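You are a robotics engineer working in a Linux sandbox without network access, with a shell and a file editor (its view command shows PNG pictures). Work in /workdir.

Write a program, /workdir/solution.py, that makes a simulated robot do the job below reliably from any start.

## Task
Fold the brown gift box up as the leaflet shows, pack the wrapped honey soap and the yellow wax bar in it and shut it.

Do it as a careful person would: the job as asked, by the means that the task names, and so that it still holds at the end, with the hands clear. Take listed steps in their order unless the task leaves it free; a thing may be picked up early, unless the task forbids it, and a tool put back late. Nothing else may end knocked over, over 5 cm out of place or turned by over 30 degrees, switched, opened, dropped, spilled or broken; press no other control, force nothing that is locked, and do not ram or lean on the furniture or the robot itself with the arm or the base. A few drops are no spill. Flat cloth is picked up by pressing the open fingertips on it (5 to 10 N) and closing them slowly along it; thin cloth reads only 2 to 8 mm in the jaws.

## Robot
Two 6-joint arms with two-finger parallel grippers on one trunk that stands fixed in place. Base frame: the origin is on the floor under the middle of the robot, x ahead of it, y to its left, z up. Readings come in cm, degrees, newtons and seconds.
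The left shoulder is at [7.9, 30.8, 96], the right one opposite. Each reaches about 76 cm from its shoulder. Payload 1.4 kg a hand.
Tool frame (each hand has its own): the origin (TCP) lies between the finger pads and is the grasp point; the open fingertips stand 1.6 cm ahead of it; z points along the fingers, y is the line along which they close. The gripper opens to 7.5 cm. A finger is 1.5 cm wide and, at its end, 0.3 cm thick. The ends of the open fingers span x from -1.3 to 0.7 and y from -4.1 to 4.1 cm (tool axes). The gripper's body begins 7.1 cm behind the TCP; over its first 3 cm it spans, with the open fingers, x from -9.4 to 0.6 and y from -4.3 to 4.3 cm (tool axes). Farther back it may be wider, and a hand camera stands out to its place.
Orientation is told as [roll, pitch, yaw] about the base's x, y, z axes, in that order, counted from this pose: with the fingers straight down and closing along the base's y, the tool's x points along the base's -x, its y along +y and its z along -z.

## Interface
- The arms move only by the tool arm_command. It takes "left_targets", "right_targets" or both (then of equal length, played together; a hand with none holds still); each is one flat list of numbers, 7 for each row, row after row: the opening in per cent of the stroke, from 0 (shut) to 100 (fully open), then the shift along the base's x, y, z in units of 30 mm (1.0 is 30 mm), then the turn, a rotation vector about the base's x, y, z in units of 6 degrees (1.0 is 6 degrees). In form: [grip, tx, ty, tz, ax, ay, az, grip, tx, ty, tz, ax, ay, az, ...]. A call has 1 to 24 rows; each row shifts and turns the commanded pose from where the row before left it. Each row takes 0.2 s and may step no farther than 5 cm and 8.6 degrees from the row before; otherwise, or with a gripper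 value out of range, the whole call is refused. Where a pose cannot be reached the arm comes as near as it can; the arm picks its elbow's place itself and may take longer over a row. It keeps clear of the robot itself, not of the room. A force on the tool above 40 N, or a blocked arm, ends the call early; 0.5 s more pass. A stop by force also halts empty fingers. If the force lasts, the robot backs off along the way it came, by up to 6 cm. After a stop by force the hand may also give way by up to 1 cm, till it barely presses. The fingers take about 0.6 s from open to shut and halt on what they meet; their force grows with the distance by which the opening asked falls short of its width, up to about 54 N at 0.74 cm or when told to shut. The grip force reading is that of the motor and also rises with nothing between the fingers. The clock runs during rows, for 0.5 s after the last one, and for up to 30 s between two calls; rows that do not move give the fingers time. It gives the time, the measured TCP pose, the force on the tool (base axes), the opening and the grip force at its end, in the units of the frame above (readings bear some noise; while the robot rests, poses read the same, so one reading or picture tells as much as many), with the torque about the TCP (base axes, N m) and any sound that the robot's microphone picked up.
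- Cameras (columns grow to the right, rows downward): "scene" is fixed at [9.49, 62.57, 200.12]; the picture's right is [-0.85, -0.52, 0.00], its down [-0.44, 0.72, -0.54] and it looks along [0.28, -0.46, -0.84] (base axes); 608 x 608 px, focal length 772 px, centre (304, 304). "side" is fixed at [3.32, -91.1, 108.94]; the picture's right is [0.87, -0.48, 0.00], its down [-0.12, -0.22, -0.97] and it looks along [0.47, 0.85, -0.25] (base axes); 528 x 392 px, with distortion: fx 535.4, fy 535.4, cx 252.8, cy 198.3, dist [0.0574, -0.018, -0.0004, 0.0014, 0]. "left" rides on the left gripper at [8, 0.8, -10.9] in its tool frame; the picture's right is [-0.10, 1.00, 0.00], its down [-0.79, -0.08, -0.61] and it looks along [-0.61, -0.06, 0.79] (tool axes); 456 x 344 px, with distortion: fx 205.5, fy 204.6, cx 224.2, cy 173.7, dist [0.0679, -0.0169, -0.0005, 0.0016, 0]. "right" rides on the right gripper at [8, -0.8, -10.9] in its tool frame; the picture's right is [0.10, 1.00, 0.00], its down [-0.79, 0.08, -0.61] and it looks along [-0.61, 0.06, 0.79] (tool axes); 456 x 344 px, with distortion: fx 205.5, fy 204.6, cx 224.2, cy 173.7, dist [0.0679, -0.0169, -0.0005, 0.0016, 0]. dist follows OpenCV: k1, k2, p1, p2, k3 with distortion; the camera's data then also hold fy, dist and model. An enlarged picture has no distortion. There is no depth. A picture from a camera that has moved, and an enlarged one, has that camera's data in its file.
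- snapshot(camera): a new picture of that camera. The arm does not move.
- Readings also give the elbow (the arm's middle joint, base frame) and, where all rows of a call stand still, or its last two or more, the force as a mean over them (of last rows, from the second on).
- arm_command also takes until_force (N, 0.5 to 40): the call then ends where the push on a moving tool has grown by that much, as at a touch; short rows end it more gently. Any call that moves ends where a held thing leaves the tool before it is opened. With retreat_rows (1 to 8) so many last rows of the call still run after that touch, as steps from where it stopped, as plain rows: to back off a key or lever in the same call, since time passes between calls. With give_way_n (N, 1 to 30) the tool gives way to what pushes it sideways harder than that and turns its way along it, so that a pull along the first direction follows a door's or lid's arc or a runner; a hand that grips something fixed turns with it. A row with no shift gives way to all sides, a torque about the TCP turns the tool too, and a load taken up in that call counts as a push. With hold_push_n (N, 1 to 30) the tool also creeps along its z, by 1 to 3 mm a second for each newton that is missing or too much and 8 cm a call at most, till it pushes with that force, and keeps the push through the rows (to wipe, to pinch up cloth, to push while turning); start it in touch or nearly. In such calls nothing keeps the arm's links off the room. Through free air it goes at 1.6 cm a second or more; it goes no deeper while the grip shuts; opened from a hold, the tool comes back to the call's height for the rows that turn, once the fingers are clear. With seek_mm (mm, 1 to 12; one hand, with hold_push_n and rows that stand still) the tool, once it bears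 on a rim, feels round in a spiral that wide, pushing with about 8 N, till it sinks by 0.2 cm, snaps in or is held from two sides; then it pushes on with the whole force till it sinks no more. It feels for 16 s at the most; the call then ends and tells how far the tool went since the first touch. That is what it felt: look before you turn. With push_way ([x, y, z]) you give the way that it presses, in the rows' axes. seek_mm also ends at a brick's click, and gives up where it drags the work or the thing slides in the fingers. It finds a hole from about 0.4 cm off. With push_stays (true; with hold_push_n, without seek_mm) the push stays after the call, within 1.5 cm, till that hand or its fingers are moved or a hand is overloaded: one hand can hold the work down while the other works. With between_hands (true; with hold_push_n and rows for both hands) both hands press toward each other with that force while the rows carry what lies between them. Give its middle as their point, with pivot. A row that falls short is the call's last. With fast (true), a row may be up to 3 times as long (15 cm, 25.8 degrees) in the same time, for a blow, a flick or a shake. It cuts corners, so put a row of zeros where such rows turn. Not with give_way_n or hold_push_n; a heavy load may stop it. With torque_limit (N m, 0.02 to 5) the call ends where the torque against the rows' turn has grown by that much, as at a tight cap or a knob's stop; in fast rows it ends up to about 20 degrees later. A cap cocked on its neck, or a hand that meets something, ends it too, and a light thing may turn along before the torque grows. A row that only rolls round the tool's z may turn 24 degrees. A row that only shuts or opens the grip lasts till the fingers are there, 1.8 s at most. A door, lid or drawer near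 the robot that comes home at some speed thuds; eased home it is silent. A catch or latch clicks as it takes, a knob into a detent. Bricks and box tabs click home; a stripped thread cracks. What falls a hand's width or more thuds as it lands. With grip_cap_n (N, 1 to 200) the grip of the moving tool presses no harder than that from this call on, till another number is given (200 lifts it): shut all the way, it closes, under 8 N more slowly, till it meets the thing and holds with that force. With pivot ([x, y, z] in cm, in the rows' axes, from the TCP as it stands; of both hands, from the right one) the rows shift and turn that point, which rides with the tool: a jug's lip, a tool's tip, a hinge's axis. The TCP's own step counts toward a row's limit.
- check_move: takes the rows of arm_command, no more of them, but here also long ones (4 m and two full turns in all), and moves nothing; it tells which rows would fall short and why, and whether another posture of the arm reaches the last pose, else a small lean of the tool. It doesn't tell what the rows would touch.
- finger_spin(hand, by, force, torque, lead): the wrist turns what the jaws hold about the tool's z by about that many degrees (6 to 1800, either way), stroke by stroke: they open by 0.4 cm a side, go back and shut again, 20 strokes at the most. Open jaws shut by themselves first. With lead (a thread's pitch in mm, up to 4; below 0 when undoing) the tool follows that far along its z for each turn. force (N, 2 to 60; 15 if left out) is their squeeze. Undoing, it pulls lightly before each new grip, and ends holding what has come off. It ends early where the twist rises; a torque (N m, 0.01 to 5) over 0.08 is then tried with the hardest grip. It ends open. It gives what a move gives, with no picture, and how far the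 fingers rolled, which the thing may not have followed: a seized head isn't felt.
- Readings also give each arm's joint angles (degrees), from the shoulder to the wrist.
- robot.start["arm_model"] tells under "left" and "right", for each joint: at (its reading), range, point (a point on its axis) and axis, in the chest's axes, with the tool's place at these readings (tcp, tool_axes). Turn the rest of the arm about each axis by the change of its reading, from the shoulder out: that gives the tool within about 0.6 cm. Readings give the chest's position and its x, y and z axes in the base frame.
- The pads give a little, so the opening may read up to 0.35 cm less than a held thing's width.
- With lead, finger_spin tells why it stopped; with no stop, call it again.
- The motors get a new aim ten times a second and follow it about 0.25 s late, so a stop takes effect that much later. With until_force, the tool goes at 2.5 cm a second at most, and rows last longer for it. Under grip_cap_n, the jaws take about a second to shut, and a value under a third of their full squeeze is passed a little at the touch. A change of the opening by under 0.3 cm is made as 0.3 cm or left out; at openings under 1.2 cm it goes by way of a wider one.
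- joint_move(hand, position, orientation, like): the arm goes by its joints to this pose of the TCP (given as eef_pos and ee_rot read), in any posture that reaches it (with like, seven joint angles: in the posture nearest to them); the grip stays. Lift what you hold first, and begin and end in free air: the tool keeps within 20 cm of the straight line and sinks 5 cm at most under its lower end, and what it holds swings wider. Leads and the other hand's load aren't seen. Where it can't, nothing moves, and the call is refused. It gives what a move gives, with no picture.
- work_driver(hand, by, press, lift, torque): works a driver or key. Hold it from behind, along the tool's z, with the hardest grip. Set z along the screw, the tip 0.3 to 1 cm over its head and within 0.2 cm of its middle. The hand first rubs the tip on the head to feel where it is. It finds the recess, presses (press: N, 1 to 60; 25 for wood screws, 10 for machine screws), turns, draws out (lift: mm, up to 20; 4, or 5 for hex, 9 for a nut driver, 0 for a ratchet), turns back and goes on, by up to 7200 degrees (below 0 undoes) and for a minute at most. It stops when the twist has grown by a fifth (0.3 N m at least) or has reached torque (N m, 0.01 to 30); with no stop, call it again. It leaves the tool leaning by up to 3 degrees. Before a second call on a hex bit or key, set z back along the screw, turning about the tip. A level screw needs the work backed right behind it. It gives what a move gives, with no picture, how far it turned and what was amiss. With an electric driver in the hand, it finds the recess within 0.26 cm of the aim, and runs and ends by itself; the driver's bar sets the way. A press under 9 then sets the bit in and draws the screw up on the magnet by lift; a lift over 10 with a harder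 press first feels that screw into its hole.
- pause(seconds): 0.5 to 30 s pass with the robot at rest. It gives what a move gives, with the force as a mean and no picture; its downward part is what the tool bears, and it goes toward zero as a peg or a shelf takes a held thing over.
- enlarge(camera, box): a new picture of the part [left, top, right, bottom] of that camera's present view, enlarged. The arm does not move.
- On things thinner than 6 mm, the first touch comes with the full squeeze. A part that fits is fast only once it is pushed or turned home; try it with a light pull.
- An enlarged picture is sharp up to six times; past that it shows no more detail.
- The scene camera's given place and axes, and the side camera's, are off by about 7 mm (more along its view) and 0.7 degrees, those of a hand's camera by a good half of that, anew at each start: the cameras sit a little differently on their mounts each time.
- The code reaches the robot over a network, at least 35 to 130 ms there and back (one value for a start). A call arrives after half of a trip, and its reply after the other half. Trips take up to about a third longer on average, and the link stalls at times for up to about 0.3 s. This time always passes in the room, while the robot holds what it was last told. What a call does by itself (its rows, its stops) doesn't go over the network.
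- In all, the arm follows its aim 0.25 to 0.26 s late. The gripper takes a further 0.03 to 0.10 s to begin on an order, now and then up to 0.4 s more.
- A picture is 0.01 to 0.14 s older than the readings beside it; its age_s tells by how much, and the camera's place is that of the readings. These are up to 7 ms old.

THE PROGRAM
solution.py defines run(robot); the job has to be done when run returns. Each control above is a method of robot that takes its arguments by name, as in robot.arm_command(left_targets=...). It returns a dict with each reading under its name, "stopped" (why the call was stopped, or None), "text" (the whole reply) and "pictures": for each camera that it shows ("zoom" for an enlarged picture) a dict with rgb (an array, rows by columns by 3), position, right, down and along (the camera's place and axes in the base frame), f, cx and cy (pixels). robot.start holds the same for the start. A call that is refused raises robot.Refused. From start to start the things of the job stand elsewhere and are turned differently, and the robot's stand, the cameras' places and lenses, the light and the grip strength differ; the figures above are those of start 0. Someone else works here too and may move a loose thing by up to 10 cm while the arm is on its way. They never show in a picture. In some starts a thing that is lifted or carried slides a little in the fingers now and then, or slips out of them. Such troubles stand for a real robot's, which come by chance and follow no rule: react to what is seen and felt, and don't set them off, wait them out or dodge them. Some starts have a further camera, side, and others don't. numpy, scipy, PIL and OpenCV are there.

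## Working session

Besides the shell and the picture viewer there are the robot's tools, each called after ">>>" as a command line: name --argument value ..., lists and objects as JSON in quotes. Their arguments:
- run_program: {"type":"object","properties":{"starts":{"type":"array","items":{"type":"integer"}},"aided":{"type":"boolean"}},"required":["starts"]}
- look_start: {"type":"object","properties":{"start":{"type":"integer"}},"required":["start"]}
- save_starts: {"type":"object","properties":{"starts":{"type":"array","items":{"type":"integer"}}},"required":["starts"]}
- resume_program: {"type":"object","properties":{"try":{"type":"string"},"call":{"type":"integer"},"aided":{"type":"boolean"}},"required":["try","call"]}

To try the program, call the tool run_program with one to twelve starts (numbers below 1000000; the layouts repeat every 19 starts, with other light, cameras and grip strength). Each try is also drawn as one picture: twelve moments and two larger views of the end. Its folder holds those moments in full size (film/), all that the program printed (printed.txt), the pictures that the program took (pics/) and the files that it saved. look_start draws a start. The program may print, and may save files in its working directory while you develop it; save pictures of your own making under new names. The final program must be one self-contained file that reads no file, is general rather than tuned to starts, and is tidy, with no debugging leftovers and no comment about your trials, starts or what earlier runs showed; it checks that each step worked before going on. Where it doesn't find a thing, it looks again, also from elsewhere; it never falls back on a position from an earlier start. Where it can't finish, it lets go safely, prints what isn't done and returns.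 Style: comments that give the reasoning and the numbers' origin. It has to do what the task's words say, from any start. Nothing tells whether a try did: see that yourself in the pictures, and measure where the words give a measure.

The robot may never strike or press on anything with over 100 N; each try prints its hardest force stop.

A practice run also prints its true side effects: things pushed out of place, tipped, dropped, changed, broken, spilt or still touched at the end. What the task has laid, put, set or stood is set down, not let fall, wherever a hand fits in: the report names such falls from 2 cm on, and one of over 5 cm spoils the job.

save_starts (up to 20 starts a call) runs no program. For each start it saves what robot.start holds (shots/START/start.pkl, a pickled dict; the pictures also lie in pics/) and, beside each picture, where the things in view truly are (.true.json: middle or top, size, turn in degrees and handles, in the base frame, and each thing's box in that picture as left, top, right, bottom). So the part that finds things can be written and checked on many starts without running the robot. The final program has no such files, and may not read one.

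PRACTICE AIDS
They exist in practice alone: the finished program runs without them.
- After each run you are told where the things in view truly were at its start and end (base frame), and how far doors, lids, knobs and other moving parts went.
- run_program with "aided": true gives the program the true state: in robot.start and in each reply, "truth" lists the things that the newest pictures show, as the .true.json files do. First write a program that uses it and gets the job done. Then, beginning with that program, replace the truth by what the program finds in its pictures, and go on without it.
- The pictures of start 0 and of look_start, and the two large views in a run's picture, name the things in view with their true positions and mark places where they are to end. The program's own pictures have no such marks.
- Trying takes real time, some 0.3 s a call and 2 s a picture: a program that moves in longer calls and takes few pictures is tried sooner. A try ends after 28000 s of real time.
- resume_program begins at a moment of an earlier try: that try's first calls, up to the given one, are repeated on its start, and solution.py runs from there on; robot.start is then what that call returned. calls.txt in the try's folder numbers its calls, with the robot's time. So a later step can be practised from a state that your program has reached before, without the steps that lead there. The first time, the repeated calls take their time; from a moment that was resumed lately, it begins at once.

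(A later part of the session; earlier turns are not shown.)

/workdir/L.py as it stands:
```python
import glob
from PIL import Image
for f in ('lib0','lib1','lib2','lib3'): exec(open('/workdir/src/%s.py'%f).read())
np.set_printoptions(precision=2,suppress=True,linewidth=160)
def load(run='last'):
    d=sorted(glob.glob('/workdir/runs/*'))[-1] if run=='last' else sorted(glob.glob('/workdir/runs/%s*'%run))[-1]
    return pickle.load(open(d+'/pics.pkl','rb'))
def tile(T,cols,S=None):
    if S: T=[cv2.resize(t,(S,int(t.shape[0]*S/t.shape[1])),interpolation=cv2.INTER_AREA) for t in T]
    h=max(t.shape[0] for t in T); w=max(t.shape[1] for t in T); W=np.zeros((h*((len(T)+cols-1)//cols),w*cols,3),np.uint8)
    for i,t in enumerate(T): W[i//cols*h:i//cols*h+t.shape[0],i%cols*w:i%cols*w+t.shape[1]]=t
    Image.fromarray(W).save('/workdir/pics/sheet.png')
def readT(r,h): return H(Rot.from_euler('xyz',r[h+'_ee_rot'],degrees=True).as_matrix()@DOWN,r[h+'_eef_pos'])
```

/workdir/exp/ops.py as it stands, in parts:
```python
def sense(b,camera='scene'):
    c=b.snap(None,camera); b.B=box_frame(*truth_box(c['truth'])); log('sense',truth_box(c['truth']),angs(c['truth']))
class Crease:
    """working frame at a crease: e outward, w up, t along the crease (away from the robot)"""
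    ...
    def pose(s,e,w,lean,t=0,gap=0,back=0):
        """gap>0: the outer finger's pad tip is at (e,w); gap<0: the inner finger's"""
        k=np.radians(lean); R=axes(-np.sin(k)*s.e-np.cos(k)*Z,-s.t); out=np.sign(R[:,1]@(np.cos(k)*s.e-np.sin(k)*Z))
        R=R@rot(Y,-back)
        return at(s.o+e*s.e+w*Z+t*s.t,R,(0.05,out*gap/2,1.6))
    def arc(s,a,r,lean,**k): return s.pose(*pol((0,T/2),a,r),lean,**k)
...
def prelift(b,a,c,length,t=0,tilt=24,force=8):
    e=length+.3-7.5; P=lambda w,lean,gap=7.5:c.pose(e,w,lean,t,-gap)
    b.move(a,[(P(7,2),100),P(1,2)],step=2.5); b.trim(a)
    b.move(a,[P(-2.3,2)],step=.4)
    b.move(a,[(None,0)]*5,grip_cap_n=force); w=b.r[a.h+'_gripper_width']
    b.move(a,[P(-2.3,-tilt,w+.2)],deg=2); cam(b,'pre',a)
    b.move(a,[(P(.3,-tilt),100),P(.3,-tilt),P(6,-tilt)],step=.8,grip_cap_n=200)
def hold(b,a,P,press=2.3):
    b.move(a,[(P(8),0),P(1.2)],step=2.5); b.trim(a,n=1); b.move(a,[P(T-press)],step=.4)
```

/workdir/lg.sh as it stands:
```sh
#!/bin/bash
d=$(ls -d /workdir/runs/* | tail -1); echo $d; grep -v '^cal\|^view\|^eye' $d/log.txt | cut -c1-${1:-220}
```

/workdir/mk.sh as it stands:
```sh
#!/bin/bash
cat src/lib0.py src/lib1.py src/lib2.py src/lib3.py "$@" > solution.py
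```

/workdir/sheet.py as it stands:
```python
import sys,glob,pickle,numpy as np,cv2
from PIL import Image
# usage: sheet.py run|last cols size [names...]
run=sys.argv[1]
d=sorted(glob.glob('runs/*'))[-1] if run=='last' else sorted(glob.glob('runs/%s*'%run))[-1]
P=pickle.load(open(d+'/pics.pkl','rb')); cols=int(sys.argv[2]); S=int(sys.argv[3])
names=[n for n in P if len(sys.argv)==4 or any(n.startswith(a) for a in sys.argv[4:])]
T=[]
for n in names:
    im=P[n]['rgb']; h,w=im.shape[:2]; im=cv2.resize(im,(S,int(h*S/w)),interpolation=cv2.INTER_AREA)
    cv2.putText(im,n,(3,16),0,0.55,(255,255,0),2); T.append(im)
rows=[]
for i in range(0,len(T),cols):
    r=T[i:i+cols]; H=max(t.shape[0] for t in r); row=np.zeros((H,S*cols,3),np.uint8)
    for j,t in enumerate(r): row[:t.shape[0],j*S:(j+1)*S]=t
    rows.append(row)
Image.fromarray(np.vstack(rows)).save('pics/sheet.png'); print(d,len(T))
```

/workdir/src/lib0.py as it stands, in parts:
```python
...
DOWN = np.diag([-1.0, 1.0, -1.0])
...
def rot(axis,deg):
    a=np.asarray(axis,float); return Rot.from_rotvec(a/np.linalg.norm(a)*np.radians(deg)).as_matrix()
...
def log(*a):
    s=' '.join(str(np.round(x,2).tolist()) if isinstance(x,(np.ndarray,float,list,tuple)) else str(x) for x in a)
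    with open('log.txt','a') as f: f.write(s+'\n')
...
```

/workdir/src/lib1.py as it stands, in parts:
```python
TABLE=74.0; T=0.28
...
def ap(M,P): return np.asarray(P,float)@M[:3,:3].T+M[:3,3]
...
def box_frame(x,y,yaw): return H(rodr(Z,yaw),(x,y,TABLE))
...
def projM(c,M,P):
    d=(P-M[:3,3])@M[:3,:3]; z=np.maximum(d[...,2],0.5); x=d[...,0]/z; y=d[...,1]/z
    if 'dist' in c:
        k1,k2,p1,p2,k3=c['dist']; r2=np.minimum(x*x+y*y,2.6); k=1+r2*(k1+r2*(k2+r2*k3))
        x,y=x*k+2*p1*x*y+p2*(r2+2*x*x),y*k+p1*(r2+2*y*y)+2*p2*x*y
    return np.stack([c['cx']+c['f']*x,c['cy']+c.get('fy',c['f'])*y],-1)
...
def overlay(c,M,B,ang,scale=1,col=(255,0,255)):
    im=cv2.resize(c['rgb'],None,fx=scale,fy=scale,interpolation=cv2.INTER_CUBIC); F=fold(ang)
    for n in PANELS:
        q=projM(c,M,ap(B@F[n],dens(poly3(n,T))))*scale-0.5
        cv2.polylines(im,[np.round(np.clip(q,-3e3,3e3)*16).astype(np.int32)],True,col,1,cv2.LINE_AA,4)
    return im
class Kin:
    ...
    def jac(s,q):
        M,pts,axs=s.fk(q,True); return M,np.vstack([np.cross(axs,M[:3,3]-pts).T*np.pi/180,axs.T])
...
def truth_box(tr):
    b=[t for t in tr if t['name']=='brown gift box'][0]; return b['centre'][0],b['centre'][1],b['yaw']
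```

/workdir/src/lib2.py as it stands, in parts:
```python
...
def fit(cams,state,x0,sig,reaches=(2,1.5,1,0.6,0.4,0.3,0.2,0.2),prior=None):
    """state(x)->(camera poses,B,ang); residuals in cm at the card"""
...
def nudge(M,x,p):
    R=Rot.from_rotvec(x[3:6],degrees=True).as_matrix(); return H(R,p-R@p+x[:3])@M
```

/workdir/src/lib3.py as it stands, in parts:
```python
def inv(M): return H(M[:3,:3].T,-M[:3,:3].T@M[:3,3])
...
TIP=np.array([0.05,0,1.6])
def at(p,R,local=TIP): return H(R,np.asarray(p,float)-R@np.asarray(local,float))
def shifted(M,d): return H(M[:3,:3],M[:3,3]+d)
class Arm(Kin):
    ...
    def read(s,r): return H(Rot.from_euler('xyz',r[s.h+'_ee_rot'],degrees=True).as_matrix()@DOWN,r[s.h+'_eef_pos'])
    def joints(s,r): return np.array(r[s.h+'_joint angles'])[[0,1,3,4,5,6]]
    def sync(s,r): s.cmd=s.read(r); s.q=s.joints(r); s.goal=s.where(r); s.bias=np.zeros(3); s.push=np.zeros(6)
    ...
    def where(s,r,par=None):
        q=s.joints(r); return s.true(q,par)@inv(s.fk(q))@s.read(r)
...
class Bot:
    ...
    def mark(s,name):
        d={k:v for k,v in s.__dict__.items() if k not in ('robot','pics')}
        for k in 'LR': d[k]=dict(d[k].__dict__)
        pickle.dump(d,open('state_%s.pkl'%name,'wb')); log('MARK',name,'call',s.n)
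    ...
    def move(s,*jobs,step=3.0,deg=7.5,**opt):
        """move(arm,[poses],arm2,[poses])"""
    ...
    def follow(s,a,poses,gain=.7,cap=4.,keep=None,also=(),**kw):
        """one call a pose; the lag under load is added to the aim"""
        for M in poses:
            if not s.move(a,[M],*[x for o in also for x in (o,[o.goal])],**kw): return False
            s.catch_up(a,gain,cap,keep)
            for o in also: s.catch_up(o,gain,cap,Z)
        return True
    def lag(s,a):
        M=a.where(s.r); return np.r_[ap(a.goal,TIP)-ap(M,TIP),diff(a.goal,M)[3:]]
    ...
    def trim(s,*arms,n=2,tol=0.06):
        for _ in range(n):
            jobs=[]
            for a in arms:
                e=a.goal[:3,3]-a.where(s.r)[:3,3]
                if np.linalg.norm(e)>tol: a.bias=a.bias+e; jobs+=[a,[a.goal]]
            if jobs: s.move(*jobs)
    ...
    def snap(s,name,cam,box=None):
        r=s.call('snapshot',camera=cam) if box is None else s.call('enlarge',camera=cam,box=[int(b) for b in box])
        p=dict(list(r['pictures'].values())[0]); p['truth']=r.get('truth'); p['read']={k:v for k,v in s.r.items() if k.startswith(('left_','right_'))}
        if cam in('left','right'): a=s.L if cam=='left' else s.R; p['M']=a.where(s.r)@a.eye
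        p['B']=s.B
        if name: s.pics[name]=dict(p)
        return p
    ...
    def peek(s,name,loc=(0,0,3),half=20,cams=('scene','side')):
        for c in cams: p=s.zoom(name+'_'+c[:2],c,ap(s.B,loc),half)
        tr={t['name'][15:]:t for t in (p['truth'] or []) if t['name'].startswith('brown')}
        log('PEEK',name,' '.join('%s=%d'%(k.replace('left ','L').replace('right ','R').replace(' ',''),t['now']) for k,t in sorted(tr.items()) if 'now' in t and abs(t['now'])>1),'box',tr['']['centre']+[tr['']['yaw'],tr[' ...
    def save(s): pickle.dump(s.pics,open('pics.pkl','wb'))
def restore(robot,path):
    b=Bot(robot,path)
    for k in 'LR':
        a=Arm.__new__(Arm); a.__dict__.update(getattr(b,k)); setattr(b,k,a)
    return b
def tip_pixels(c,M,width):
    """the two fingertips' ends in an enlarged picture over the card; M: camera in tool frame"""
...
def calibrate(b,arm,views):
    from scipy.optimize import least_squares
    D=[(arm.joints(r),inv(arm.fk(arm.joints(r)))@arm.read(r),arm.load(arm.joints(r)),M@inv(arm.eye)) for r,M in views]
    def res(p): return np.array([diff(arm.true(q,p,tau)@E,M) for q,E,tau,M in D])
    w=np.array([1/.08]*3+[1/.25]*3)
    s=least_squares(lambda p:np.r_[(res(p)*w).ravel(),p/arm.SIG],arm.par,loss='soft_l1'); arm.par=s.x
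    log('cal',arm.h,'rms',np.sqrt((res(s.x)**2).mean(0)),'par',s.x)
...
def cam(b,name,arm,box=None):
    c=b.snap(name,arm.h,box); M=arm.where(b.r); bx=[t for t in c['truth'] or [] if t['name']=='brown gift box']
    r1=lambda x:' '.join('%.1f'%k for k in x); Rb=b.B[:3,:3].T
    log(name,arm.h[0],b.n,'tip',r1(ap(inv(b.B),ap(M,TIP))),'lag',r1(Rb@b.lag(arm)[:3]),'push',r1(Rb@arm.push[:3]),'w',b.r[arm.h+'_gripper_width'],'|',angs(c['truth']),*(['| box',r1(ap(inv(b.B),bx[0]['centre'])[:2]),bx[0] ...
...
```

>>> run_program --starts '[15]' --aided true

```text
start 15: the program ran to its end; ended at 52 s after 40 calls; force stops 0; side effects: none; picture: runs/024_start15/film.png
truly, at the start (base frame, cm): brown gift box middle [33.4, -0.6, 74.1], turned -14.0 degrees; wrapped honey soap middle [45.7, 46.3, 75.0], turned 114.0 degrees; brown gift box inside top [33.5, -0.2, 74.3], turned -14.0 degrees; yellow wax bar middle [31.9, -22.1, 74.8], turned -24.0 degrees; brown gift box front wall middle [31.4, -8.9, 74.1], turned to 0.0 degrees (shut 90.0, open 0.0); brown gift box right front ear middle [42.5, -11.4, 74.1], turned to -0.0 degrees (shut 90.0, open 0.0); brown gift box left front ear middle [20.3, -6.1, 74.1], turned to -0.0 degrees (shut 90.0, open 0.0); brown gift box tuck flap middle [39.2, 23.7, 74.1], turned to -0.0 degrees (shut 90.0, open 0.0); brown gift box left lid wing middle [27.1, 18.3, 74.1], turned to 0.0 degrees (shut 90.0, open 0.0); brown gift box lid middle [37.3, 15.9, 74.1], turned to -0.0 degrees (shut 90.0, open 0.0); brown gift box right outer wall middle [45.5, -3.5, 74.1], turned to -0.0 degrees (shut 90.0, open 0.0); brown gift box left outer wall middle [21.2, 2.3, 74.1], turned to -0.0 degrees (shut 90.0, open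 0.0); brown gift box back wall middle [35.4, 7.7, 74.1], turned to -0.0 degrees (shut 90.0, open 0.0); brown gift box left back ear middle [24.3, 10.2, 74.1], turned to 0.0 degrees (shut 90.0, open 0.0); brown gift box right wall top middle [48.9, -4.3, 74.1], turned to 0.0 degrees (shut 90.0, open 0.0); brown gift box right lid wing middle [47.6, 13.4, 74.1], turned to 0.0 degrees (shut 90.0, open 0.0)
truly, at the end (base frame, cm): brown gift box middle [33.4, -0.6, 74.1], turned -14.0 degrees; wrapped honey soap middle [45.7, 46.3, 75.0], turned 114.0 degrees; brown gift box inside top [33.5, -0.2, 74.3], turned -14.0 degrees; yellow wax bar middle [31.9, -22.1, 74.8], turned -24.0 degrees; brown gift box left front ear middle [20.3, -6.1, 74.1], turned to -0.0 degrees (shut 90.0, open 0.0); brown gift box front wall middle [31.4, -8.9, 74.1], turned to 0.0 degrees (shut 90.0, open 0.0); brown gift box left outer wall middle [21.2, 2.3, 74.1], turned to -0.0 degrees (shut 90.0, open 0.0); brown gift box left wall top middle [17.8, 3.1, 74.1], turned to -0.0 degrees (shut 90.0, open 0.0); brown gift box left inner wall middle [14.5, 3.9, 74.1], turned to -0.0 degrees (shut 90.0, open 0.0); brown gift box right front ear middle [42.5, -11.4, 74.1], turned to -0.0 degrees (shut 90.0, open 0.0); brown gift box left back ear middle [24.3, 10.2, 74.1], turned to 0.0 degrees (shut 90.0, open 0.0); brown gift box back wall middle [35.4, 7.7, 74.1], turned to -0.0 degrees (shut 90.0, open 0.0); brown gift box tuck flap middle [39.2, 23.7, 74.1], turned to -0.0 degrees (shut 90.0, open 0.0); brown gift box right outer wall middle [45.5, -3.5, 74.1], turned to -0.0 degrees (shut 90.0, open 0.0); brown gift box left lid wing middle [27.1, 18.3, 74.1], turned to 0.0 degrees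 (shut 90.0, open 0.0); brown gift box right wall top middle [48.9, -4.3, 74.1], turned to 0.0 degrees (shut 90.0, open 0.0)
truly, parts that move: brown gift box front wall turns from 90 (shut) to 0 (open) degrees: 0 at the start, 0 to 0 on the way, 0 at the end; brown gift box right front ear turns from 90 (shut) to 0 (open) degrees: -0 at the start, -0 to -0 on the way, -0 at the end; brown gift box left front ear turns from 90 (shut) to 0 (open) degrees: -0 at the start, -0 to -0 on the way, -0 at the end; brown gift box tuck flap turns from 90 (shut) to 0 (open) degrees: -0 at the start, -0 to -0 on the way, -0 at the end; brown gift box left lid wing turns from 90 (shut) to 0 (open) degrees: 0 at the start, 0 to 0 on the way, 0 at the end; brown gift box lid turns from 90 (shut) to 0 (open) degrees: -0 at the start, -0 to -0 on the way, -0 at the end; brown gift box right outer wall turns from 90 (shut) to 0 (open) degrees: -0 at the start, -0 to -0 on the way, -0 at the end; brown gift box left outer wall turns from 90 (shut) to 0 (open) degrees: -0 at the start, -0 to -0 on the way, -0 at the end
```

```bash
cd /workdir; ./lg.sh; grep '^cal' runs/024*/log.txt | cut -c1-70; python3 sheet.py last 2 600 s_
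```

```text
/workdir/runs/024_start15
PEEK s  box [33.4, -0.6, 74.1, -14.0, 0.0]
MARK cal call 40
cal right rms [0.0, 0.0, 0.0, 0.01, 0.0, 0.0] par [-0.1, -0.4, 0.38, 1
cal right rms [0.03, 0.07, 0.06, 0.29, 0.14, 0.13] par [0.12, 0.33, 0.
cal right rms [0.06, 0.09, 0.08, 0.23, 0.19, 0.2] par [-0.44, 0.16, -0
cal left rms [0.0, 0.0, 0.0, 0.0, 0.01, 0.01] par [-0.07, 0.21, 0.09, 
cal left rms [0.02, 0.03, 0.05, 0.08, 0.28, 0.1] par [-0.33, 0.58, 0.1
cal left rms [0.04, 0.07, 0.05, 0.15, 0.24, 0.15] par [-0.51, 0.31, 0.
runs/024_start15 2
```

View /workdir/pics/sheet.png

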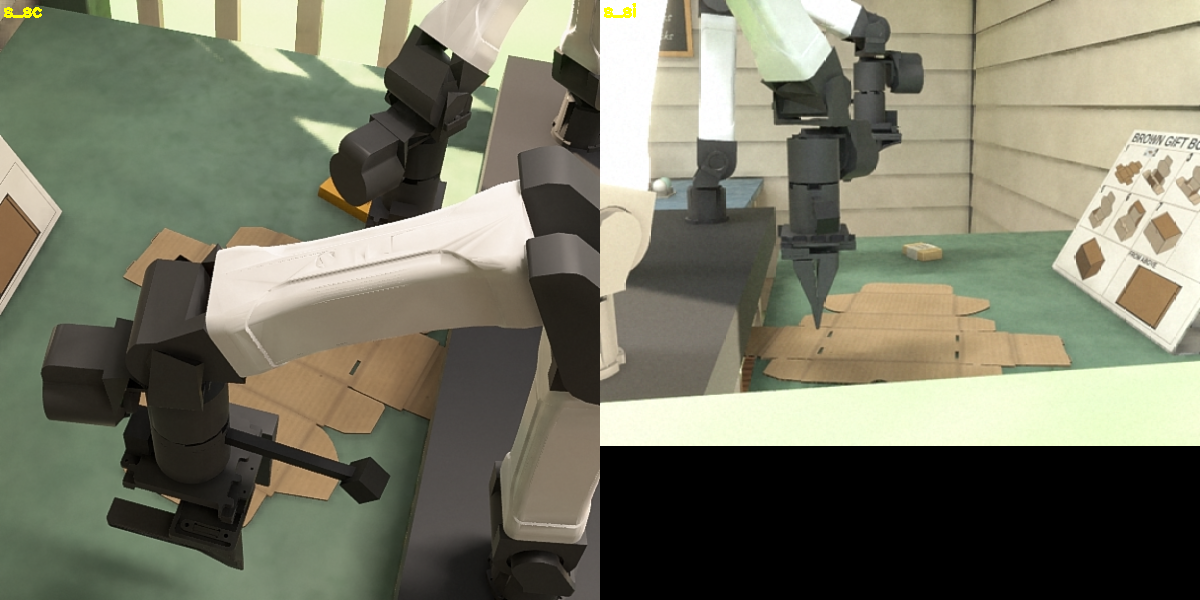

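```bash
cd /workdir; cat >> exp/ops.py <<'E'
def front_wall(b,F,K):
    c=Crease(b.B,(0,-5.4),(0,-1)); t=2.6
    prelift(b,F,c,6.3,t); b.move(F,[(c.pose(8,4,45,t,3),40)]); sense(b,F.h)
    c=Crease(b.B,(0,-5.4),(0,-1)); k=Crease(b.B,(0,5.4),(0,1))
    H_=lambda w:k.pose(-6.4,w,50,t)
    hold(b,K,H_)
    b.move(F,[c.pose(7.3,.9,45,t,3)]); b.trim(F)
    b.move(F,[c.pose(7.3,0,45,t,3),c.pose(5.2,0,45,t,3)],step=.4); cam(b,'under',F)
    for a in range(15,121,15):
        b.follow(F,[c.arc(a,4.8,45,t=t,gap=3)],also=[K],step=.5)
        if a%30==0: cam(b,'f%d'%a,F)
    b.peek('f120'); K.push*=0
    b.move(K,[H_(2),k.pose(8,12,45,t)],step=1.5)
    for a,l in ((135,40),(150,35),(165,35),(175,35)):
        b.follow(F,[c.arc(a,4.8,l,t=t,gap=3)],step=.5); cam(b,'f%d'%a,F)
    b.peek('f175')
E
cat > exp/e13.py <<'E'
def run(robot):
    b=restore(robot,'/workdir/runs/024_start15/state_cal.pkl'); L,R=b.L,b.R; R.push=np.zeros(6); L.push=np.zeros(6)
    try:
        b.move(R,[(at((30,-12,84),DOWN),100)])
        front_wall(b,R,L); b.mark('front')
    finally: b.save()
E
./mk.sh exp/cal.py exp/ops.py exp/e13.py
```

```text
(no output)
```

>>> resume_program --try "024_start15" --call 40 --aided true

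```text
start 15: the program ran to its end; ended at 108 s after 44 calls; force stops 0; side effects: gate box is still touched; picture: runs/025_start15/film.png
truly, at the start (base frame, cm): brown gift box middle [33.4, -0.6, 74.1], turned -14.0 degrees; wrapped honey soap middle [45.7, 46.3, 75.0], turned 114.0 degrees; brown gift box inside top [33.5, -0.2, 74.3], turned -14.0 degrees; yellow wax bar middle [31.9, -22.1, 74.8], turned -24.0 degrees; brown gift box front wall middle [31.4, -8.9, 74.1], turned to 0.0 degrees (shut 90.0, open 0.0); brown gift box right front ear middle [42.5, -11.4, 74.1], turned to -0.0 degrees (shut 90.0, open 0.0); brown gift box left front ear middle [20.3, -6.1, 74.1], turned to -0.0 degrees (shut 90.0, open 0.0); brown gift box tuck flap middle [39.2, 23.7, 74.1], turned to -0.0 degrees (shut 90.0, open 0.0); brown gift box left lid wing middle [27.1, 18.3, 74.1], turned to 0.0 degrees (shut 90.0, open 0.0); brown gift box lid middle [37.3, 15.9, 74.1], turned to -0.0 degrees (shut 90.0, open 0.0); brown gift box right outer wall middle [45.5, -3.5, 74.1], turned to -0.0 degrees (shut 90.0, open 0.0); brown gift box left outer wall middle [21.2, 2.3, 74.1], turned to -0.0 degrees (shut 90.0, open 0.0); brown gift box back wall middle [35.4, 7.7, 74.1], turned to -0.0 degrees (shut 90.0, open 0.0); brown gift box left back ear middle [24.3, 10.2, 74.1], turned to 0.0 degrees (shut 90.0, open 0.0); brown gift box right wall top middle [48.9, -4.3, 74.1], turned to 0.0 degrees (shut 90.0, open 0.0); brown gift box right lid wing middle [47.6, 13.4, 74.1], turned to 0.0 degrees (shut 90.0, open 0.0)
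truly, at the end (base frame, cm): brown gift box middle [33.6, 0.8, 74.1], turned -12.0 degrees; wrapped honey soap middle [45.7, 46.3, 75.0], turned 114.0 degrees; brown gift box inside top [33.7, 1.2, 74.3], turned -12.0 degrees; brown gift box front wall middle [31.9, -7.5, 74.2], turned to 0.0 degrees (shut 90.0, open 0.0); brown gift box right outer wall middle [45.9, -1.7, 74.2], turned to 0.0 degrees (shut 90.0, open 0.0); brown gift box back wall middle [35.4, 9.2, 74.1], turned to -0.0 degrees (shut 90.0, open 0.0); brown gift box right front ear middle [43.1, -9.7, 74.2], turned to 0.2 degrees (shut 90.0, open 0.0); brown gift box right back ear middle [46.5, 6.8, 74.2], turned to 0.0 degrees (shut 90.0, open 0.0); brown gift box right wall top middle [49.3, -2.4, 74.2], turned to 0.0 degrees (shut 90.0, open 0.0); brown gift box lid middle [37.0, 17.4, 74.2], turned to 0.0 degrees (shut 90.0, open 0.0); brown gift box right lid wing middle [47.3, 15.3, 74.2], turned to 0.1 degrees (shut 90.0, open 0.0); brown gift box right inner wall middle [52.6, -3.1, 74.2], turned to -0.0 degrees (shut 90.0, open 0.0); brown gift box left outer wall middle [21.4, 3.3, 74.2], turned to 0.0 degrees (shut 90.0, open 0.0); brown gift box left front ear middle [20.8, -5.1, 74.2], turned to 0.3 degrees (shut 90.0, open 0.0); brown gift box tuck flap middle [38.6, 25.3, 74.2], turned to 0.0 degrees (shut 90.0, open 0.0); brown gift box left back ear middle [24.2, 11.3, 74.2], turned to 0.2 degrees (shut 90.0, open 0.0)
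truly, parts that move: brown gift box front wall turns from 90 (shut) to 0 (open) degrees: 0 at the start, -0.7 to 0.1 on the way, 0 at the end; brown gift box right front ear turns from 90 (shut) to 0 (open) degrees: -0 at the start, -0 to 0.2 on the way, 0.2 at the end; brown gift box left front ear turns from 90 (shut) to 0 (open) degrees: -0 at the start, -0 to 0.3 on the way, 0.3 at the end; brown gift box tuck flap turns from 90 (shut) to 0 (open) degrees: -0 at the start, -0 to -0 on the way, 0 at the end; brown gift box left lid wing turns from 90 (shut) to 0 (open) degrees: 0 at the start, 0 to 0 on the way, 0 at the end; brown gift box lid turns from 90 (shut) to 0 (open) degrees: -0 at the start, -0 to -0 on the way, 0 at the end; brown gift box right outer wall turns from 90 (shut) to 0 (open) degrees: -0 at the start, -0 to -0 on the way, 0 at the end; brown gift box left outer wall turns from 90 (shut) to 0 (open) degrees: -0 at the start, -0 to 0.1 on the way, 0 at the end
```

```bash
cd /workdir; ./lg.sh; python3 sheet.py last 4 400 f120_ f175_
```

```text
/workdir/runs/025_start15
pre r 48 tip 2.7 -7.1 0.9 lag -0.1 0.8 -2.4 push 0.0 0.0 0.0 w 0.0 |  | box 0.0 -0.2 -14.0 0
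sense [33.2, -0.4, -14.0] 
under r 59 tip 2.7 -10.1 1.5 lag -0.1 0.6 -0.5 push 0.0 0.0 0.0 w 3.04 |  | box 0.0 1.1 -12.0 0
f30 r 62 tip 3.0 -8.0 3.9 lag -0.4 -0.5 -0.3 push -0.2 0.3 0.2 w 3.04 |  | box 0.0 1.2 -12.0 0
f60 r 65 tip 2.5 -6.7 5.4 lag 0.1 -0.0 -0.0 push -0.1 0.0 0.2 w 3.04 |  | box 0.0 1.2 -12.0 0
f90 r 68 tip 2.8 -4.3 6.4 lag -0.2 -0.1 -0.4 push -0.2 0.0 -0.1 w 3.04 |  | box 0.0 1.2 -12.0 0
f120 r 71 tip 2.6 -2.0 5.4 lag -0.0 0.0 -0.1 push -0.1 0.1 -0.2 w 3.04 |  | box 0.0 1.2 -12.0 0
PEEK f120  box [33.5, 0.8, 74.1, -12.0, 0.0]
f135 r 76 tip 2.9 -0.9 4.6 lag -0.3 0.0 -0.1 push -0.4 0.1 -0.3 w 3.04 |  | box 0.1 1.2 -12.0 0
f150 r 78 tip 2.5 0.0 3.5 lag 0.1 -0.0 -0.1 push -0.3 0.1 -0.3 w 3.04 |  | box 0.1 1.2 -12.0 0
f165 r 80 tip 2.5 0.3 2.1 lag 0.1 0.2 0.1 push -0.2 0.2 -0.2 w 3.04 |  | box 0.1 1.2 -12.0 0
f175 r 82 tip 2.6 0.6 1.8 lag 0.0 0.0 -0.4 push -0.1 0.2 -0.5 w 3.04 |  | box 0.1 1.3 -12.0 0
PEEK f175  box [33.6, 0.8, 74.1, -12.0, 0.0]
MARK front call 84
runs/025_start15 4
```

```bash
cd /workdir; python3 - <<'E'
s=open('/workdir/exp/ops.py').read()
s=s.replace("""b.trim(a)
    b.move(a,[P(-2.3,2)],step=.4)
""","""b.trim(a); cam(b,'q1',a,[140,105,310,232])
    b.move(a,[P(-2.3,2)],step=.4); cam(b,'q2',a,[140,105,310,232]); log(b.lag(a))
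""").replace("w=b.r[a.h+'_gripper_width']\n","w=b.r[a.h+'_gripper_width']; cam(b,'q3',a,[140,105,310,232])\n")
open('/workdir/exp/ops.py','w').write(s)
E
sed -i 's/front_wall(b,R,L); b.mark(.front.)/prelift(b,R,Crease(b.B,(0,-5.4),(0,-1)),6.3,2.6)/' exp/e13.py; ./mk.sh exp/cal.py exp/ops.py exp/e13.py
```

```text
(no output)
```

>>> resume_program --try "024_start15" --call 40

```text
start 15: the program ran to its end; ended at 74 s after 12 calls; force stops 0; side effects: none; picture: runs/026_start15/film.png
truly, at the start (base frame, cm): brown gift box middle [33.4, -0.6, 74.1], turned -14.0 degrees; wrapped honey soap middle [45.7, 46.3, 75.0], turned 114.0 degrees; brown gift box inside top [33.5, -0.2, 74.3], turned -14.0 degrees; yellow wax bar middle [31.9, -22.1, 74.8], turned -24.0 degrees; brown gift box front wall middle [31.4, -8.9, 74.1], turned to 0.0 degrees (shut 90.0, open 0.0); brown gift box right front ear middle [42.5, -11.4, 74.1], turned to -0.0 degrees (shut 90.0, open 0.0); brown gift box left front ear middle [20.3, -6.1, 74.1], turned to -0.0 degrees (shut 90.0, open 0.0); brown gift box tuck flap middle [39.2, 23.7, 74.1], turned to -0.0 degrees (shut 90.0, open 0.0); brown gift box left lid wing middle [27.1, 18.3, 74.1], turned to 0.0 degrees (shut 90.0, open 0.0); brown gift box lid middle [37.3, 15.9, 74.1], turned to -0.0 degrees (shut 90.0, open 0.0); brown gift box right outer wall middle [45.5, -3.5, 74.1], turned to -0.0 degrees (shut 90.0, open 0.0); brown gift box left outer wall middle [21.2, 2.3, 74.1], turned to -0.0 degrees (shut 90.0, open 0.0); brown gift box back wall middle [35.4, 7.7, 74.1], turned to -0.0 degrees (shut 90.0, open 0.0); brown gift box left back ear middle [24.3, 10.2, 74.1], turned to 0.0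 degrees (shut 90.0, open 0.0); brown gift box right wall top middle [48.9, -4.3, 74.1], turned to 0.0 degrees (shut 90.0, open 0.0); brown gift box right lid wing middle [47.6, 13.4, 74.1], turned to 0.0 degrees (shut 90.0, open 0.0)
truly, at the end (base frame, cm): brown gift box middle [33.2, -0.5, 74.2], turned -14.0 degrees; wrapped honey soap middle [45.7, 46.3, 75.0], turned 114.0 degrees; brown gift box inside top [33.3, -0.2, 74.3], turned -14.0 degrees; yellow wax bar middle [31.9, -22.1, 74.8], turned -24.0 degrees; brown gift box front wall middle [31.2, -8.8, 74.2], turned to -0.0 degrees (shut 90.0, open 0.0); brown gift box right front ear middle [42.2, -11.4, 74.2], turned to 0.2 degrees (shut 90.0, open 0.0); brown gift box right outer wall middle [45.3, -3.5, 74.2], turned to 0.0 degrees (shut 90.0, open 0.0); brown gift box right wall top middle [48.7, -4.4, 74.2], turned to -0.0 degrees (shut 90.0, open 0.0); brown gift box left front ear middle [20.1, -6.0, 74.2], turned to 0.0 degrees (shut 90.0, open 0.0); brown gift box back wall middle [35.3, 7.8, 74.2], turned to -0.0 degrees (shut 90.0, open 0.0); brown gift box right inner wall middle [52.1, -5.2, 74.2], turned to -0.0 degrees (shut 90.0, open 0.0); brown gift box right back ear middle [46.3, 4.9, 74.2], turned to 0.0 degrees (shut 90.0, open 0.0); brown gift box left outer wall middle [21.1, 2.5, 74.2], turned to -0.0 degrees (shut 90.0, open 0.0); brown gift box left wall top middle [17.7, 3.3, 74.2], turned to -0.0 degrees (shut 90.0, open 0.0); brown gift box left back ear middle [24.2, 10.4, 74.2], turned to 0.0 degrees (shut 90.0, open 0.0); brown gift box tuck flap middle [39.2, 23.7, 74.1], turned to 0.0 degrees (shut 90.0, open 0.0)
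truly, parts that move: brown gift box front wall turns from 90 (shut) to 0 (open) degrees: 0 at the start, -0.5 to 0 on the way, -0 at the end; brown gift box right front ear turns from 90 (shut) to 0 (open) degrees: -0 at the start, -0 to 0.2 on the way, 0.2 at the end; brown gift box left front ear turns from 90 (shut) to 0 (open) degrees: -0 at the start, -0 to -0 on the way, 0 at the end; brown gift box tuck flap turns from 90 (shut) to 0 (open) degrees: -0 at the start, -0 to -0 on the way, 0 at the end; brown gift box left lid wing turns from 90 (shut) to 0 (open) degrees: 0 at the start, 0 to 0 on the way, 0 at the end; brown gift box lid turns from 90 (shut) to 0 (open) degrees: -0 at the start, -0 to -0 on the way, 0 at the end; brown gift box right outer wall turns from 90 (shut) to 0 (open) degrees: -0 at the start, -0 to -0 on the way, 0 at the end; brown gift box left outer wall turns from 90 (shut) to 0 (open) degrees: -0 at the start, -0 to -0 on the way, -0 at the end
```

```bash
cd /workdir; ./lg.sh; grep '^eye\|^view' runs/024*/log.txt | cut -c1-90; python3 - <<'E'
from L import *
P=load(); tile([overlay(P[k],P[k]['M'],P[k]['B'],{}) for k in ('q1','q2','q3')],3,530)
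E
```

```text
/workdir/runs/026_start15
q1 r 45 tip 2.7 -8.0 1.2 lag -0.1 -0.2 -0.3 push 0.0 0.0 0.0 w 7.49 | 
q2 r 47 tip 2.7 -8.1 0.9 lag -0.1 -0.1 -3.3 push 0.0 0.0 0.0 w 7.49 | 
[-0.17, -0.07, -3.31, 0.14, -0.06, -0.62]
q3 r 49 tip 2.7 -9.3 0.8 lag -0.1 1.0 -3.2 push 0.0 0.0 0.0 w 4.46 | 
pre r 51 tip 2.7 -6.9 1.0 lag -0.1 0.3 -2.3 push 0.0 0.0 0.0 w 0.0 | 
eye right [-0.16, 0.58, 1.05] [-0.74, 8.74, 0.76, -9.05]
view 0 [-0.78, -1.07, 0.52, -1.45, 1.14, 0.56] 104 188 0.1
view 1 [0.35, -0.65, -0.23, -0.61, -0.29, 0.15] 90 180 0.12
view 2 [0.76, -0.53, -0.07, -0.43, -0.96, -0.23] 83 227 0.12
view 3 [-0.34, 0.04, -0.02, -0.77, 0.63, -0.39] 82 119 0.1
view 4 [-0.01, 0.3, 0.12, -0.85, -0.32, -0.19] 78 134 0.13
view 5 [0.05, 0.31, 0.22, -0.3, -0.65, -0.29] 77 139 0.12
view 6 [0.1, 0.06, 0.13, 0.05, -0.43, -0.47] 64 184 0.09
view 7 [0.1, 0.01, 0.19, 0.88, -0.04, -0.79] 87 246 0.12
eye left [-0.53, -0.02, -0.12] [0.05, 0.56, -0.05, -0.54]
view 0 [0.1, 0.31, -0.31, 0.07, 0.4, -2.38] 102 134 0.05
view 1 [0.01, 0.09, 0.17, -0.44, 0.19, -0.14] 110 128 0.07
view 2 [0.06, 0.03, -0.02, -0.72, 0.39, -0.24] 117 164 0.03
view 3 [-0.08, 0.14, 0.04, 0.03, 0.9, -0.6] 104 107 0.05
view 4 [-0.16, -0.09, -0.05, 0.0, -0.19, -0.46] 98 130 0.04
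view 5 [-0.04, 0.08, 0.11, -0.39, 0.16, -0.12] 135 187 0.05
view 6 [0.04, -0.08, 0.08, -0.54, -0.26, -0.58] 108 142 0.05
view 7 [0.04, -0.07, 0.03, -0.33, 0.17, 0.22] 126 209 0.05
```

View /workdir/pics/sheet.png

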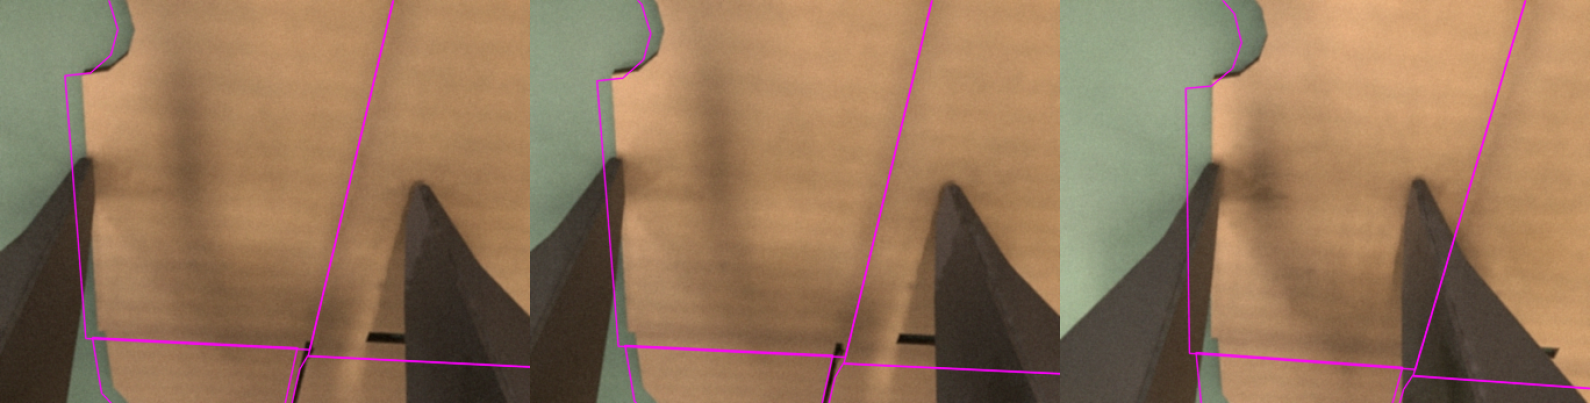

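```bash
cd /workdir; cat > exp/cal.py <<'E'
from scipy.optimize import least_squares
def do_cal(b):
    B=b.B; c0=np.array([34,0,TABLE])
    for arm in (b.R,b.L):
        s=arm.side; views=[]
        b.move(arm,[(at(B[:3,3]+[-3,0,12],DOWN),100),at(B[:3,3]+[-3,0,6],DOWN)])
        c=b.snap(arm.h+'tips',arm.h,[140,105,310,232]); q=tip_pixels(c,arm.eye0,7.5)
        P=np.array([[.6,-3.9,1.55],[.6,3.9,1.55]]); f=least_squares(lambda d:(projM(c,shifted(arm.eye0,d),P)-q).ravel(),np.zeros(3))
        arm.eye=shifted(arm.eye0,f.x); log('eye',arm.h,f.x,f.fun); b.pics[arm.h+'tips']['q']=q
        poses=[(0,0,13,5,0,0),(3,6,12,25,0,45),(0,8,13,20,0,90),(8,2,11,10,-20,0),(2,0,12,35,-10,-30),(0,4,13,10,0,-50),(-3,8,10,50,0,0),(2,12,13,-5,10,50)]
        for i,(x,y,z,rx,ry,rz) in enumerate(poses):
            M=at(c0+[x,s*y,z],rot(X,-s*rx)@rot(Y,ry)@rot(Z,-s*rz)@DOWN)
            b.move(arm,[(M,100)])
            c=b.snap(arm.h+'c%d'%i,arm.h); M0=c['M']; p=ap(M0@inv(arm.eye),TIP)
            x,info=fit([c],lambda x:([nudge(M0,x,p)],B,{}),np.zeros(6),[1,1,1,5,5,5],reaches=(3,3,2,2,1.5,1,.6,.4,.3,.2,.2) if i<2 else (1.5,1,.6,.4,.3,.2,.2))
            log('view',i,x,info['n'],info['of'],info['rms']); views.append((c['read'],nudge(M0,x,p)))
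            if i in (0,3,7): calibrate(b,arm,views); arm.sync(b.r)
        b.move(arm,[at((30,s*35,92),DOWN)])
E
python3 - <<'E'
s=open('/workdir/exp/ops.py').read()
s=s.replace("; cam(b,'q1',a,[140,105,310,232])","").replace("; cam(b,'q2',a,[140,105,310,232]); log(b.lag(a))","").replace("; cam(b,'q3',a,[140,105,310,232])","")
s+='''
def back_wall(b,K,F):
    c=Crease(b.B,(0,22.16),(0,1)); t=2.6
    prelift(b,K,c,5.78,t); 
    k=Crease(b.B,(0,5.4),(0,1)); P=lambda e,w,l=45,g=3:k.pose(e,w,l,t,g)
    b.move(K,[(P(23.6,4),40),P(23.6,.9)]); b.trim(K)
    b.move(K,[P(23.6,0),P(21.4,0)],step=.4); cam(b,'under',K)
    b.move(K,[k.arc(a,r,l,t=t,gap=3) for a,r,l in ((5,21,50),(15,20.5,60),(30,20.2,65),(45,20,65))],step=1); cam(b,'b45',K); b.peek('b45')
    b.move(K,[k.arc(a,r,l,t=t,gap=3) for a,r,l in ((30,20.2,65),(15,20.5,65),(10,24,65))],step=1.5); cam(b,'b0',K); b.peek('b0')
'''
open('/workdir/exp/ops.py','w').write(s)
E
cat > exp/e12.py <<'E'
def run(robot):
    b=Bot(robot); L,R=b.L,b.R
    try:
        b.B=box_frame(*truth_box(robot.start['truth'])); b.move(L,[at((30,35,92),DOWN)],R,[at((30,-35,92),DOWN)]); do_cal(b)
        b.mark('cal'); front_wall(b,R,L); b.mark('front'); back_wall(b,L,R); b.mark('back0')
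    finally: b.save()
E
./mk.sh exp/cal.py exp/ops.py exp/e12.py
```

```text
(no output)
```

>>> run_program --starts '[15]' --aided true

```text
start 15: the program crashed; ended at 134 s after 95 calls; force stops 0; side effects: gate box front is still touched; gate box lid is still touched; gate box flap is still touched; picture: runs/027_start15/film.png
truly, at the start (base frame, cm): brown gift box middle [33.4, -0.6, 74.1], turned -14.0 degrees; wrapped honey soap middle [45.7, 46.3, 75.0], turned 114.0 degrees; brown gift box inside top [33.5, -0.2, 74.3], turned -14.0 degrees; yellow wax bar middle [31.9, -22.1, 74.8], turned -24.0 degrees; brown gift box front wall middle [31.4, -8.9, 74.1], turned to 0.0 degrees (shut 90.0, open 0.0); brown gift box right front ear middle [42.5, -11.4, 74.1], turned to -0.0 degrees (shut 90.0, open 0.0); brown gift box left front ear middle [20.3, -6.1, 74.1], turned to -0.0 degrees (shut 90.0, open 0.0); brown gift box tuck flap middle [39.2, 23.7, 74.1], turned to -0.0 degrees (shut 90.0, open 0.0); brown gift box left lid wing middle [27.1, 18.3, 74.1], turned to 0.0 degrees (shut 90.0, open 0.0); brown gift box lid middle [37.3, 15.9, 74.1], turned to -0.0 degrees (shut 90.0, open 0.0); brown gift box right outer wall middle [45.5, -3.5, 74.1], turned to -0.0 degrees (shut 90.0, open 0.0); brown gift box left outer wall middle [21.2, 2.3, 74.1], turned to -0.0 degrees (shut 90.0, open 0.0); brown gift box back wall middle [35.4, 7.7, 74.1], turned to -0.0 degrees (shut 90.0, open 0.0); brown gift box left back ear middle [24.3, 10.2, 74.1], turned to 0.0 degrees (shut 90.0, open 0.0); brown gift box right wall top middle [48.9, -4.3, 74.1], turned to 0.0 degrees (shut 90.0, open 0.0); brown gift box right lid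 wing middle [47.6, 13.4, 74.1], turned to 0.0 degrees (shut 90.0, open 0.0)
truly, at the end (base frame, cm): brown gift box middle [33.9, 3.6, 74.6], turned -11.0 degrees; wrapped honey soap middle [45.7, 46.3, 75.0], turned 114.0 degrees; brown gift box inside top [34.0, 4.0, 74.8], turned -11.0 degrees; yellow wax bar middle [31.9, -22.1, 74.8], turned -24.0 degrees; brown gift box front wall middle [32.4, -3.6, 77.4], turned to 48.1 degrees (shut 90.0, open 0.0); brown gift box tuck flap middle [38.7, 28.1, 74.2], turned to 0.2 degrees (shut 90.0, open 0.0); brown gift box lid middle [37.2, 20.3, 74.2], turned to 1.4 degrees (shut 90.0, open 0.0); brown gift box right front ear middle [43.6, -5.7, 77.3], turned to 0.0 degrees (shut 90.0, open 0.0); brown gift box right lid wing middle [47.5, 18.2, 74.2], turned to 0.7 degrees (shut 90.0, open 0.0); brown gift box right outer wall middle [46.1, 1.2, 74.6], turned to -0.2 degrees (shut 90.0, open 0.0); brown gift box right wall top middle [49.6, 0.5, 74.6], turned to 0.1 degrees (shut 90.0, open 0.0); brown gift box back wall middle [35.5, 12.0, 74.3], turned to 1.6 degrees (shut 90.0, open 0.0); brown gift box left front ear middle [21.3, -1.3, 77.3], turned to -0.0 degrees (shut 90.0, open 0.0); brown gift box left lid wing middle [26.9, 22.3, 74.2], turned to 0.3 degrees (shut 90.0, open 0.0); brown gift box right back ear middle [46.7, 9.7, 74.3], turned to 0.4 degrees (shut 90.0, open 0.0); brown gift box left outer wall middle [21.6, 6.1, 74.6], turned to -0.4 degrees (shut 90.0, open 0.0)
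truly, parts that move: brown gift box front wall turns from 90 (shut) to 0 (open) degrees: 0 at the start, 0 to 90.5 on the way, 48.1 at the end; brown gift box right front ear turns from 90 (shut) to 0 (open) degrees: -0 at the start, -0 to -0 on the way, 0 at the end; brown gift box left front ear turns from 90 (shut) to 0 (open) degrees: -0 at the start, -0 to -0 on the way, -0 at the end; brown gift box tuck flap turns from 90 (shut) to 0 (open) degrees: -0 at the start, -0 to 0.2 on the way, 0.2 at the end; brown gift box left lid wing turns from 90 (shut) to 0 (open) degrees: 0 at the start, 0 to 0.3 on the way, 0.3 at the end; brown gift box lid turns from 90 (shut) to 0 (open) degrees: -0 at the start, -0 to 1.5 on the way, 1.4 at the end; brown gift box right outer wall turns from 90 (shut) to 0 (open) degrees: -0 at the start, -0.2 to 0.4 on the way, -0.2 at the end; brown gift box left outer wall turns from 90 (shut) to 0 (open) degrees: -0 at the start, -0.4 to 0.2 on the way, -0.4 at the end
Traceback (most recent call last):
  File "solution.py", line 429, in run
    b.mark('cal'); front_wall(b,R,L); b.mark('front'); back_wall(b,L,R); b.mark('back0')
                                                       ~~~~~~~~~^^^^^^^
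  File "solution.py", line 423, in back_wall
    b.move(K,[k.arc(a,r,l,t=t,gap=3) for a,r,l in ((5,21,50),(15,20.5,60),(30,20.2,65),(45,20,65))],step=1); cam(b,'b45',K); b.peek('b45')
    ~~~~~~^^^^^^^^^^^^^^^^^^^^^^^^^^^^^^^^^^^^^^^^^^^^^^^^^^^^^^^^^^^^^^^^^^^^^^^^^^^^^^^^^^^^^^^^^^^^^^^^^
  File "solution.py", line 275, in move
    if not ok: log('UNREACH',a.h,M[:3,3],q); raise RuntimeError('unreachable')
                                             ^^^^^^^^^^^^^^^^^^^^^^^^^^^^^^^^^
RuntimeError: unreachable
```

```bash
cd /workdir; ./lg.sh; grep '^eye' runs/027*/log.txt; python3 sheet.py last 4 400 f120_ f175_ b45_ b0_
```

```text
/workdir/runs/027_start15
MARK cal call 39
pre r 46 tip 2.8 -7.6 0.8 lag -0.2 0.1 -1.8 push 0.0 0.0 0.0 w 4.19 | front=4 | box -0.0 -0.4 -14.0 0
sense [33.3, -1.0, -14.0] front=4
under r 57 tip 2.3 -10.1 1.0 lag 0.3 0.5 0.0 push 0.0 0.0 0.0 w 3.04 | front=5 | box 0.0 0.0 -14.0 0
f30 r 60 tip 2.3 -9.2 2.7 lag 0.3 0.7 0.9 push 0.4 1.1 1.2 w 3.04 | front=20 | box 0.0 0.3 -14.0 0
f60 r 63 tip 2.4 -6.8 5.2 lag 0.2 0.0 0.2 push 0.9 1.5 1.9 w 3.04 | front=46 | box 0.0 1.2 -14.0 0
f90 r 66 tip 2.6 -4.2 6.4 lag -0.0 -0.1 -0.4 push 1.0 1.5 1.6 w 3.04 | front=68 | box 0.0 2.1 -12.0 0
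f120 r 69 tip 3.0 -1.7 6.0 lag -0.4 -0.3 -0.6 push 0.7 1.1 0.7 w 3.04 | front=90 | box 0.0 2.4 -12.0 0
PEEK f120 frontwall=90 box [33.9, 1.3, 74.1, -12.0, 0.0]
f135 r 74 tip 3.4 0.2 5.6 lag -0.8 -1.1 -1.1 push 0.2 0.3 -0.1 w 3.04 | back=2 front=48 | box 0.0 7.7 -10.0 2
f150 r 76 tip 2.8 0.3 3.9 lag -0.2 -0.4 -0.5 push -0.0 0.1 -0.4 w 3.04 | front=45 | box -0.1 7.7 -10.0 0
f165 r 78 tip 2.4 0.4 2.1 lag 0.2 0.1 0.1 push 0.1 0.1 -0.3 w 3.04 | front=45 | box -0.1 7.7 -10.0 0
f175 r 80 tip 2.6 0.6 1.5 lag 0.0 -0.0 -0.1 push 0.1 0.1 -0.4 w 3.04 | front=45 | box -0.1 7.7 -10.0 0
PEEK f175 frontwall=44 box [35.1, 6.5, 74.2, -10.0, 0.0]
MARK front call 82
pre l 89 tip 2.9 23.8 0.3 lag -0.3 -3.0 -2.6 push 0.0 0.0 0.0 w 0.0 | front=46 | box -0.3 5.8 -11.0 1
under l 95 tip 2.6 25.8 1.7 lag -0.0 -0.0 -0.6 push 0.0 0.0 0.0 w 3.0 | back=2 front=48 lid=1 | box -0.5 4.6 -11.0 3
UNREACH left [41.61, 21.36, 86.28] [-5.72, 59.73, 68.71, 88.0, 33.04, -38.47]
eye right [0.79, 0.16, -0.01] [0.05, -0.61, -0.05, 0.63]
eye left [-0.62, 0.01, 0.01] [0.02, 0.21, -0.02, -0.21]
runs/027_start15 4
```

View /workdir/pics/sheet.png

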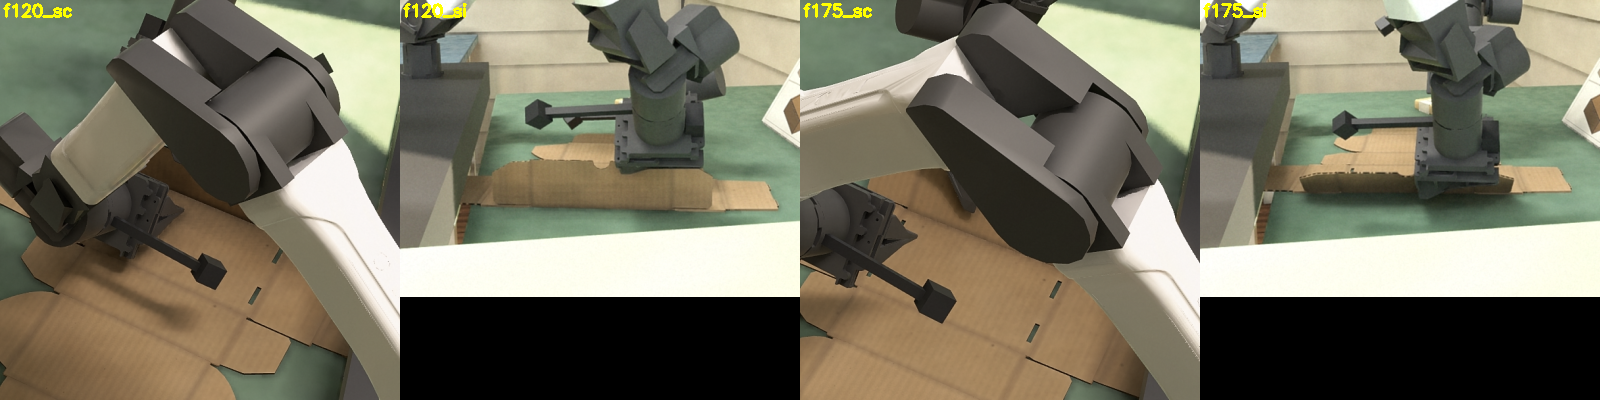

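```bash
cd /workdir; cat > exp/e14.py <<'E'
def run(robot):
    b=restore(robot,'/workdir/runs/027_start15/state_cal.pkl'); L,R=b.L,b.R; D=[]
    def rec(a): D.append((a.q.copy(),a.joints(b.r),b.r[a.h+'_contact_force'],b.r[a.h+'_torque'],a.jac(a.joints(b.r))[1],ap(a.where(b.r),TIP),ap(a.goal,TIP)))
    k=Crease(b.B,(0,5.4),(0,1))
    for lean in (0,50):
        P=lambda w,e=-5,t=2:k.pose(e,w,lean,t)
        b.move(L,[(P(8),0),P(1.2)],step=2.5); rec(L)
        for M in (P(-1),P(-2.3),P(-2.3,-4),P(-2.3,-6),P(-2.3,-5,3),P(-2.3,-5,1),P(-1),P(2),P(5)):
            b.move(L,[M],step=.4); rec(L)
    pickle.dump(D,open('D.pkl','wb'))
E
./mk.sh exp/cal.py exp/ops.py exp/e14.py
```

```text
(no output)
```

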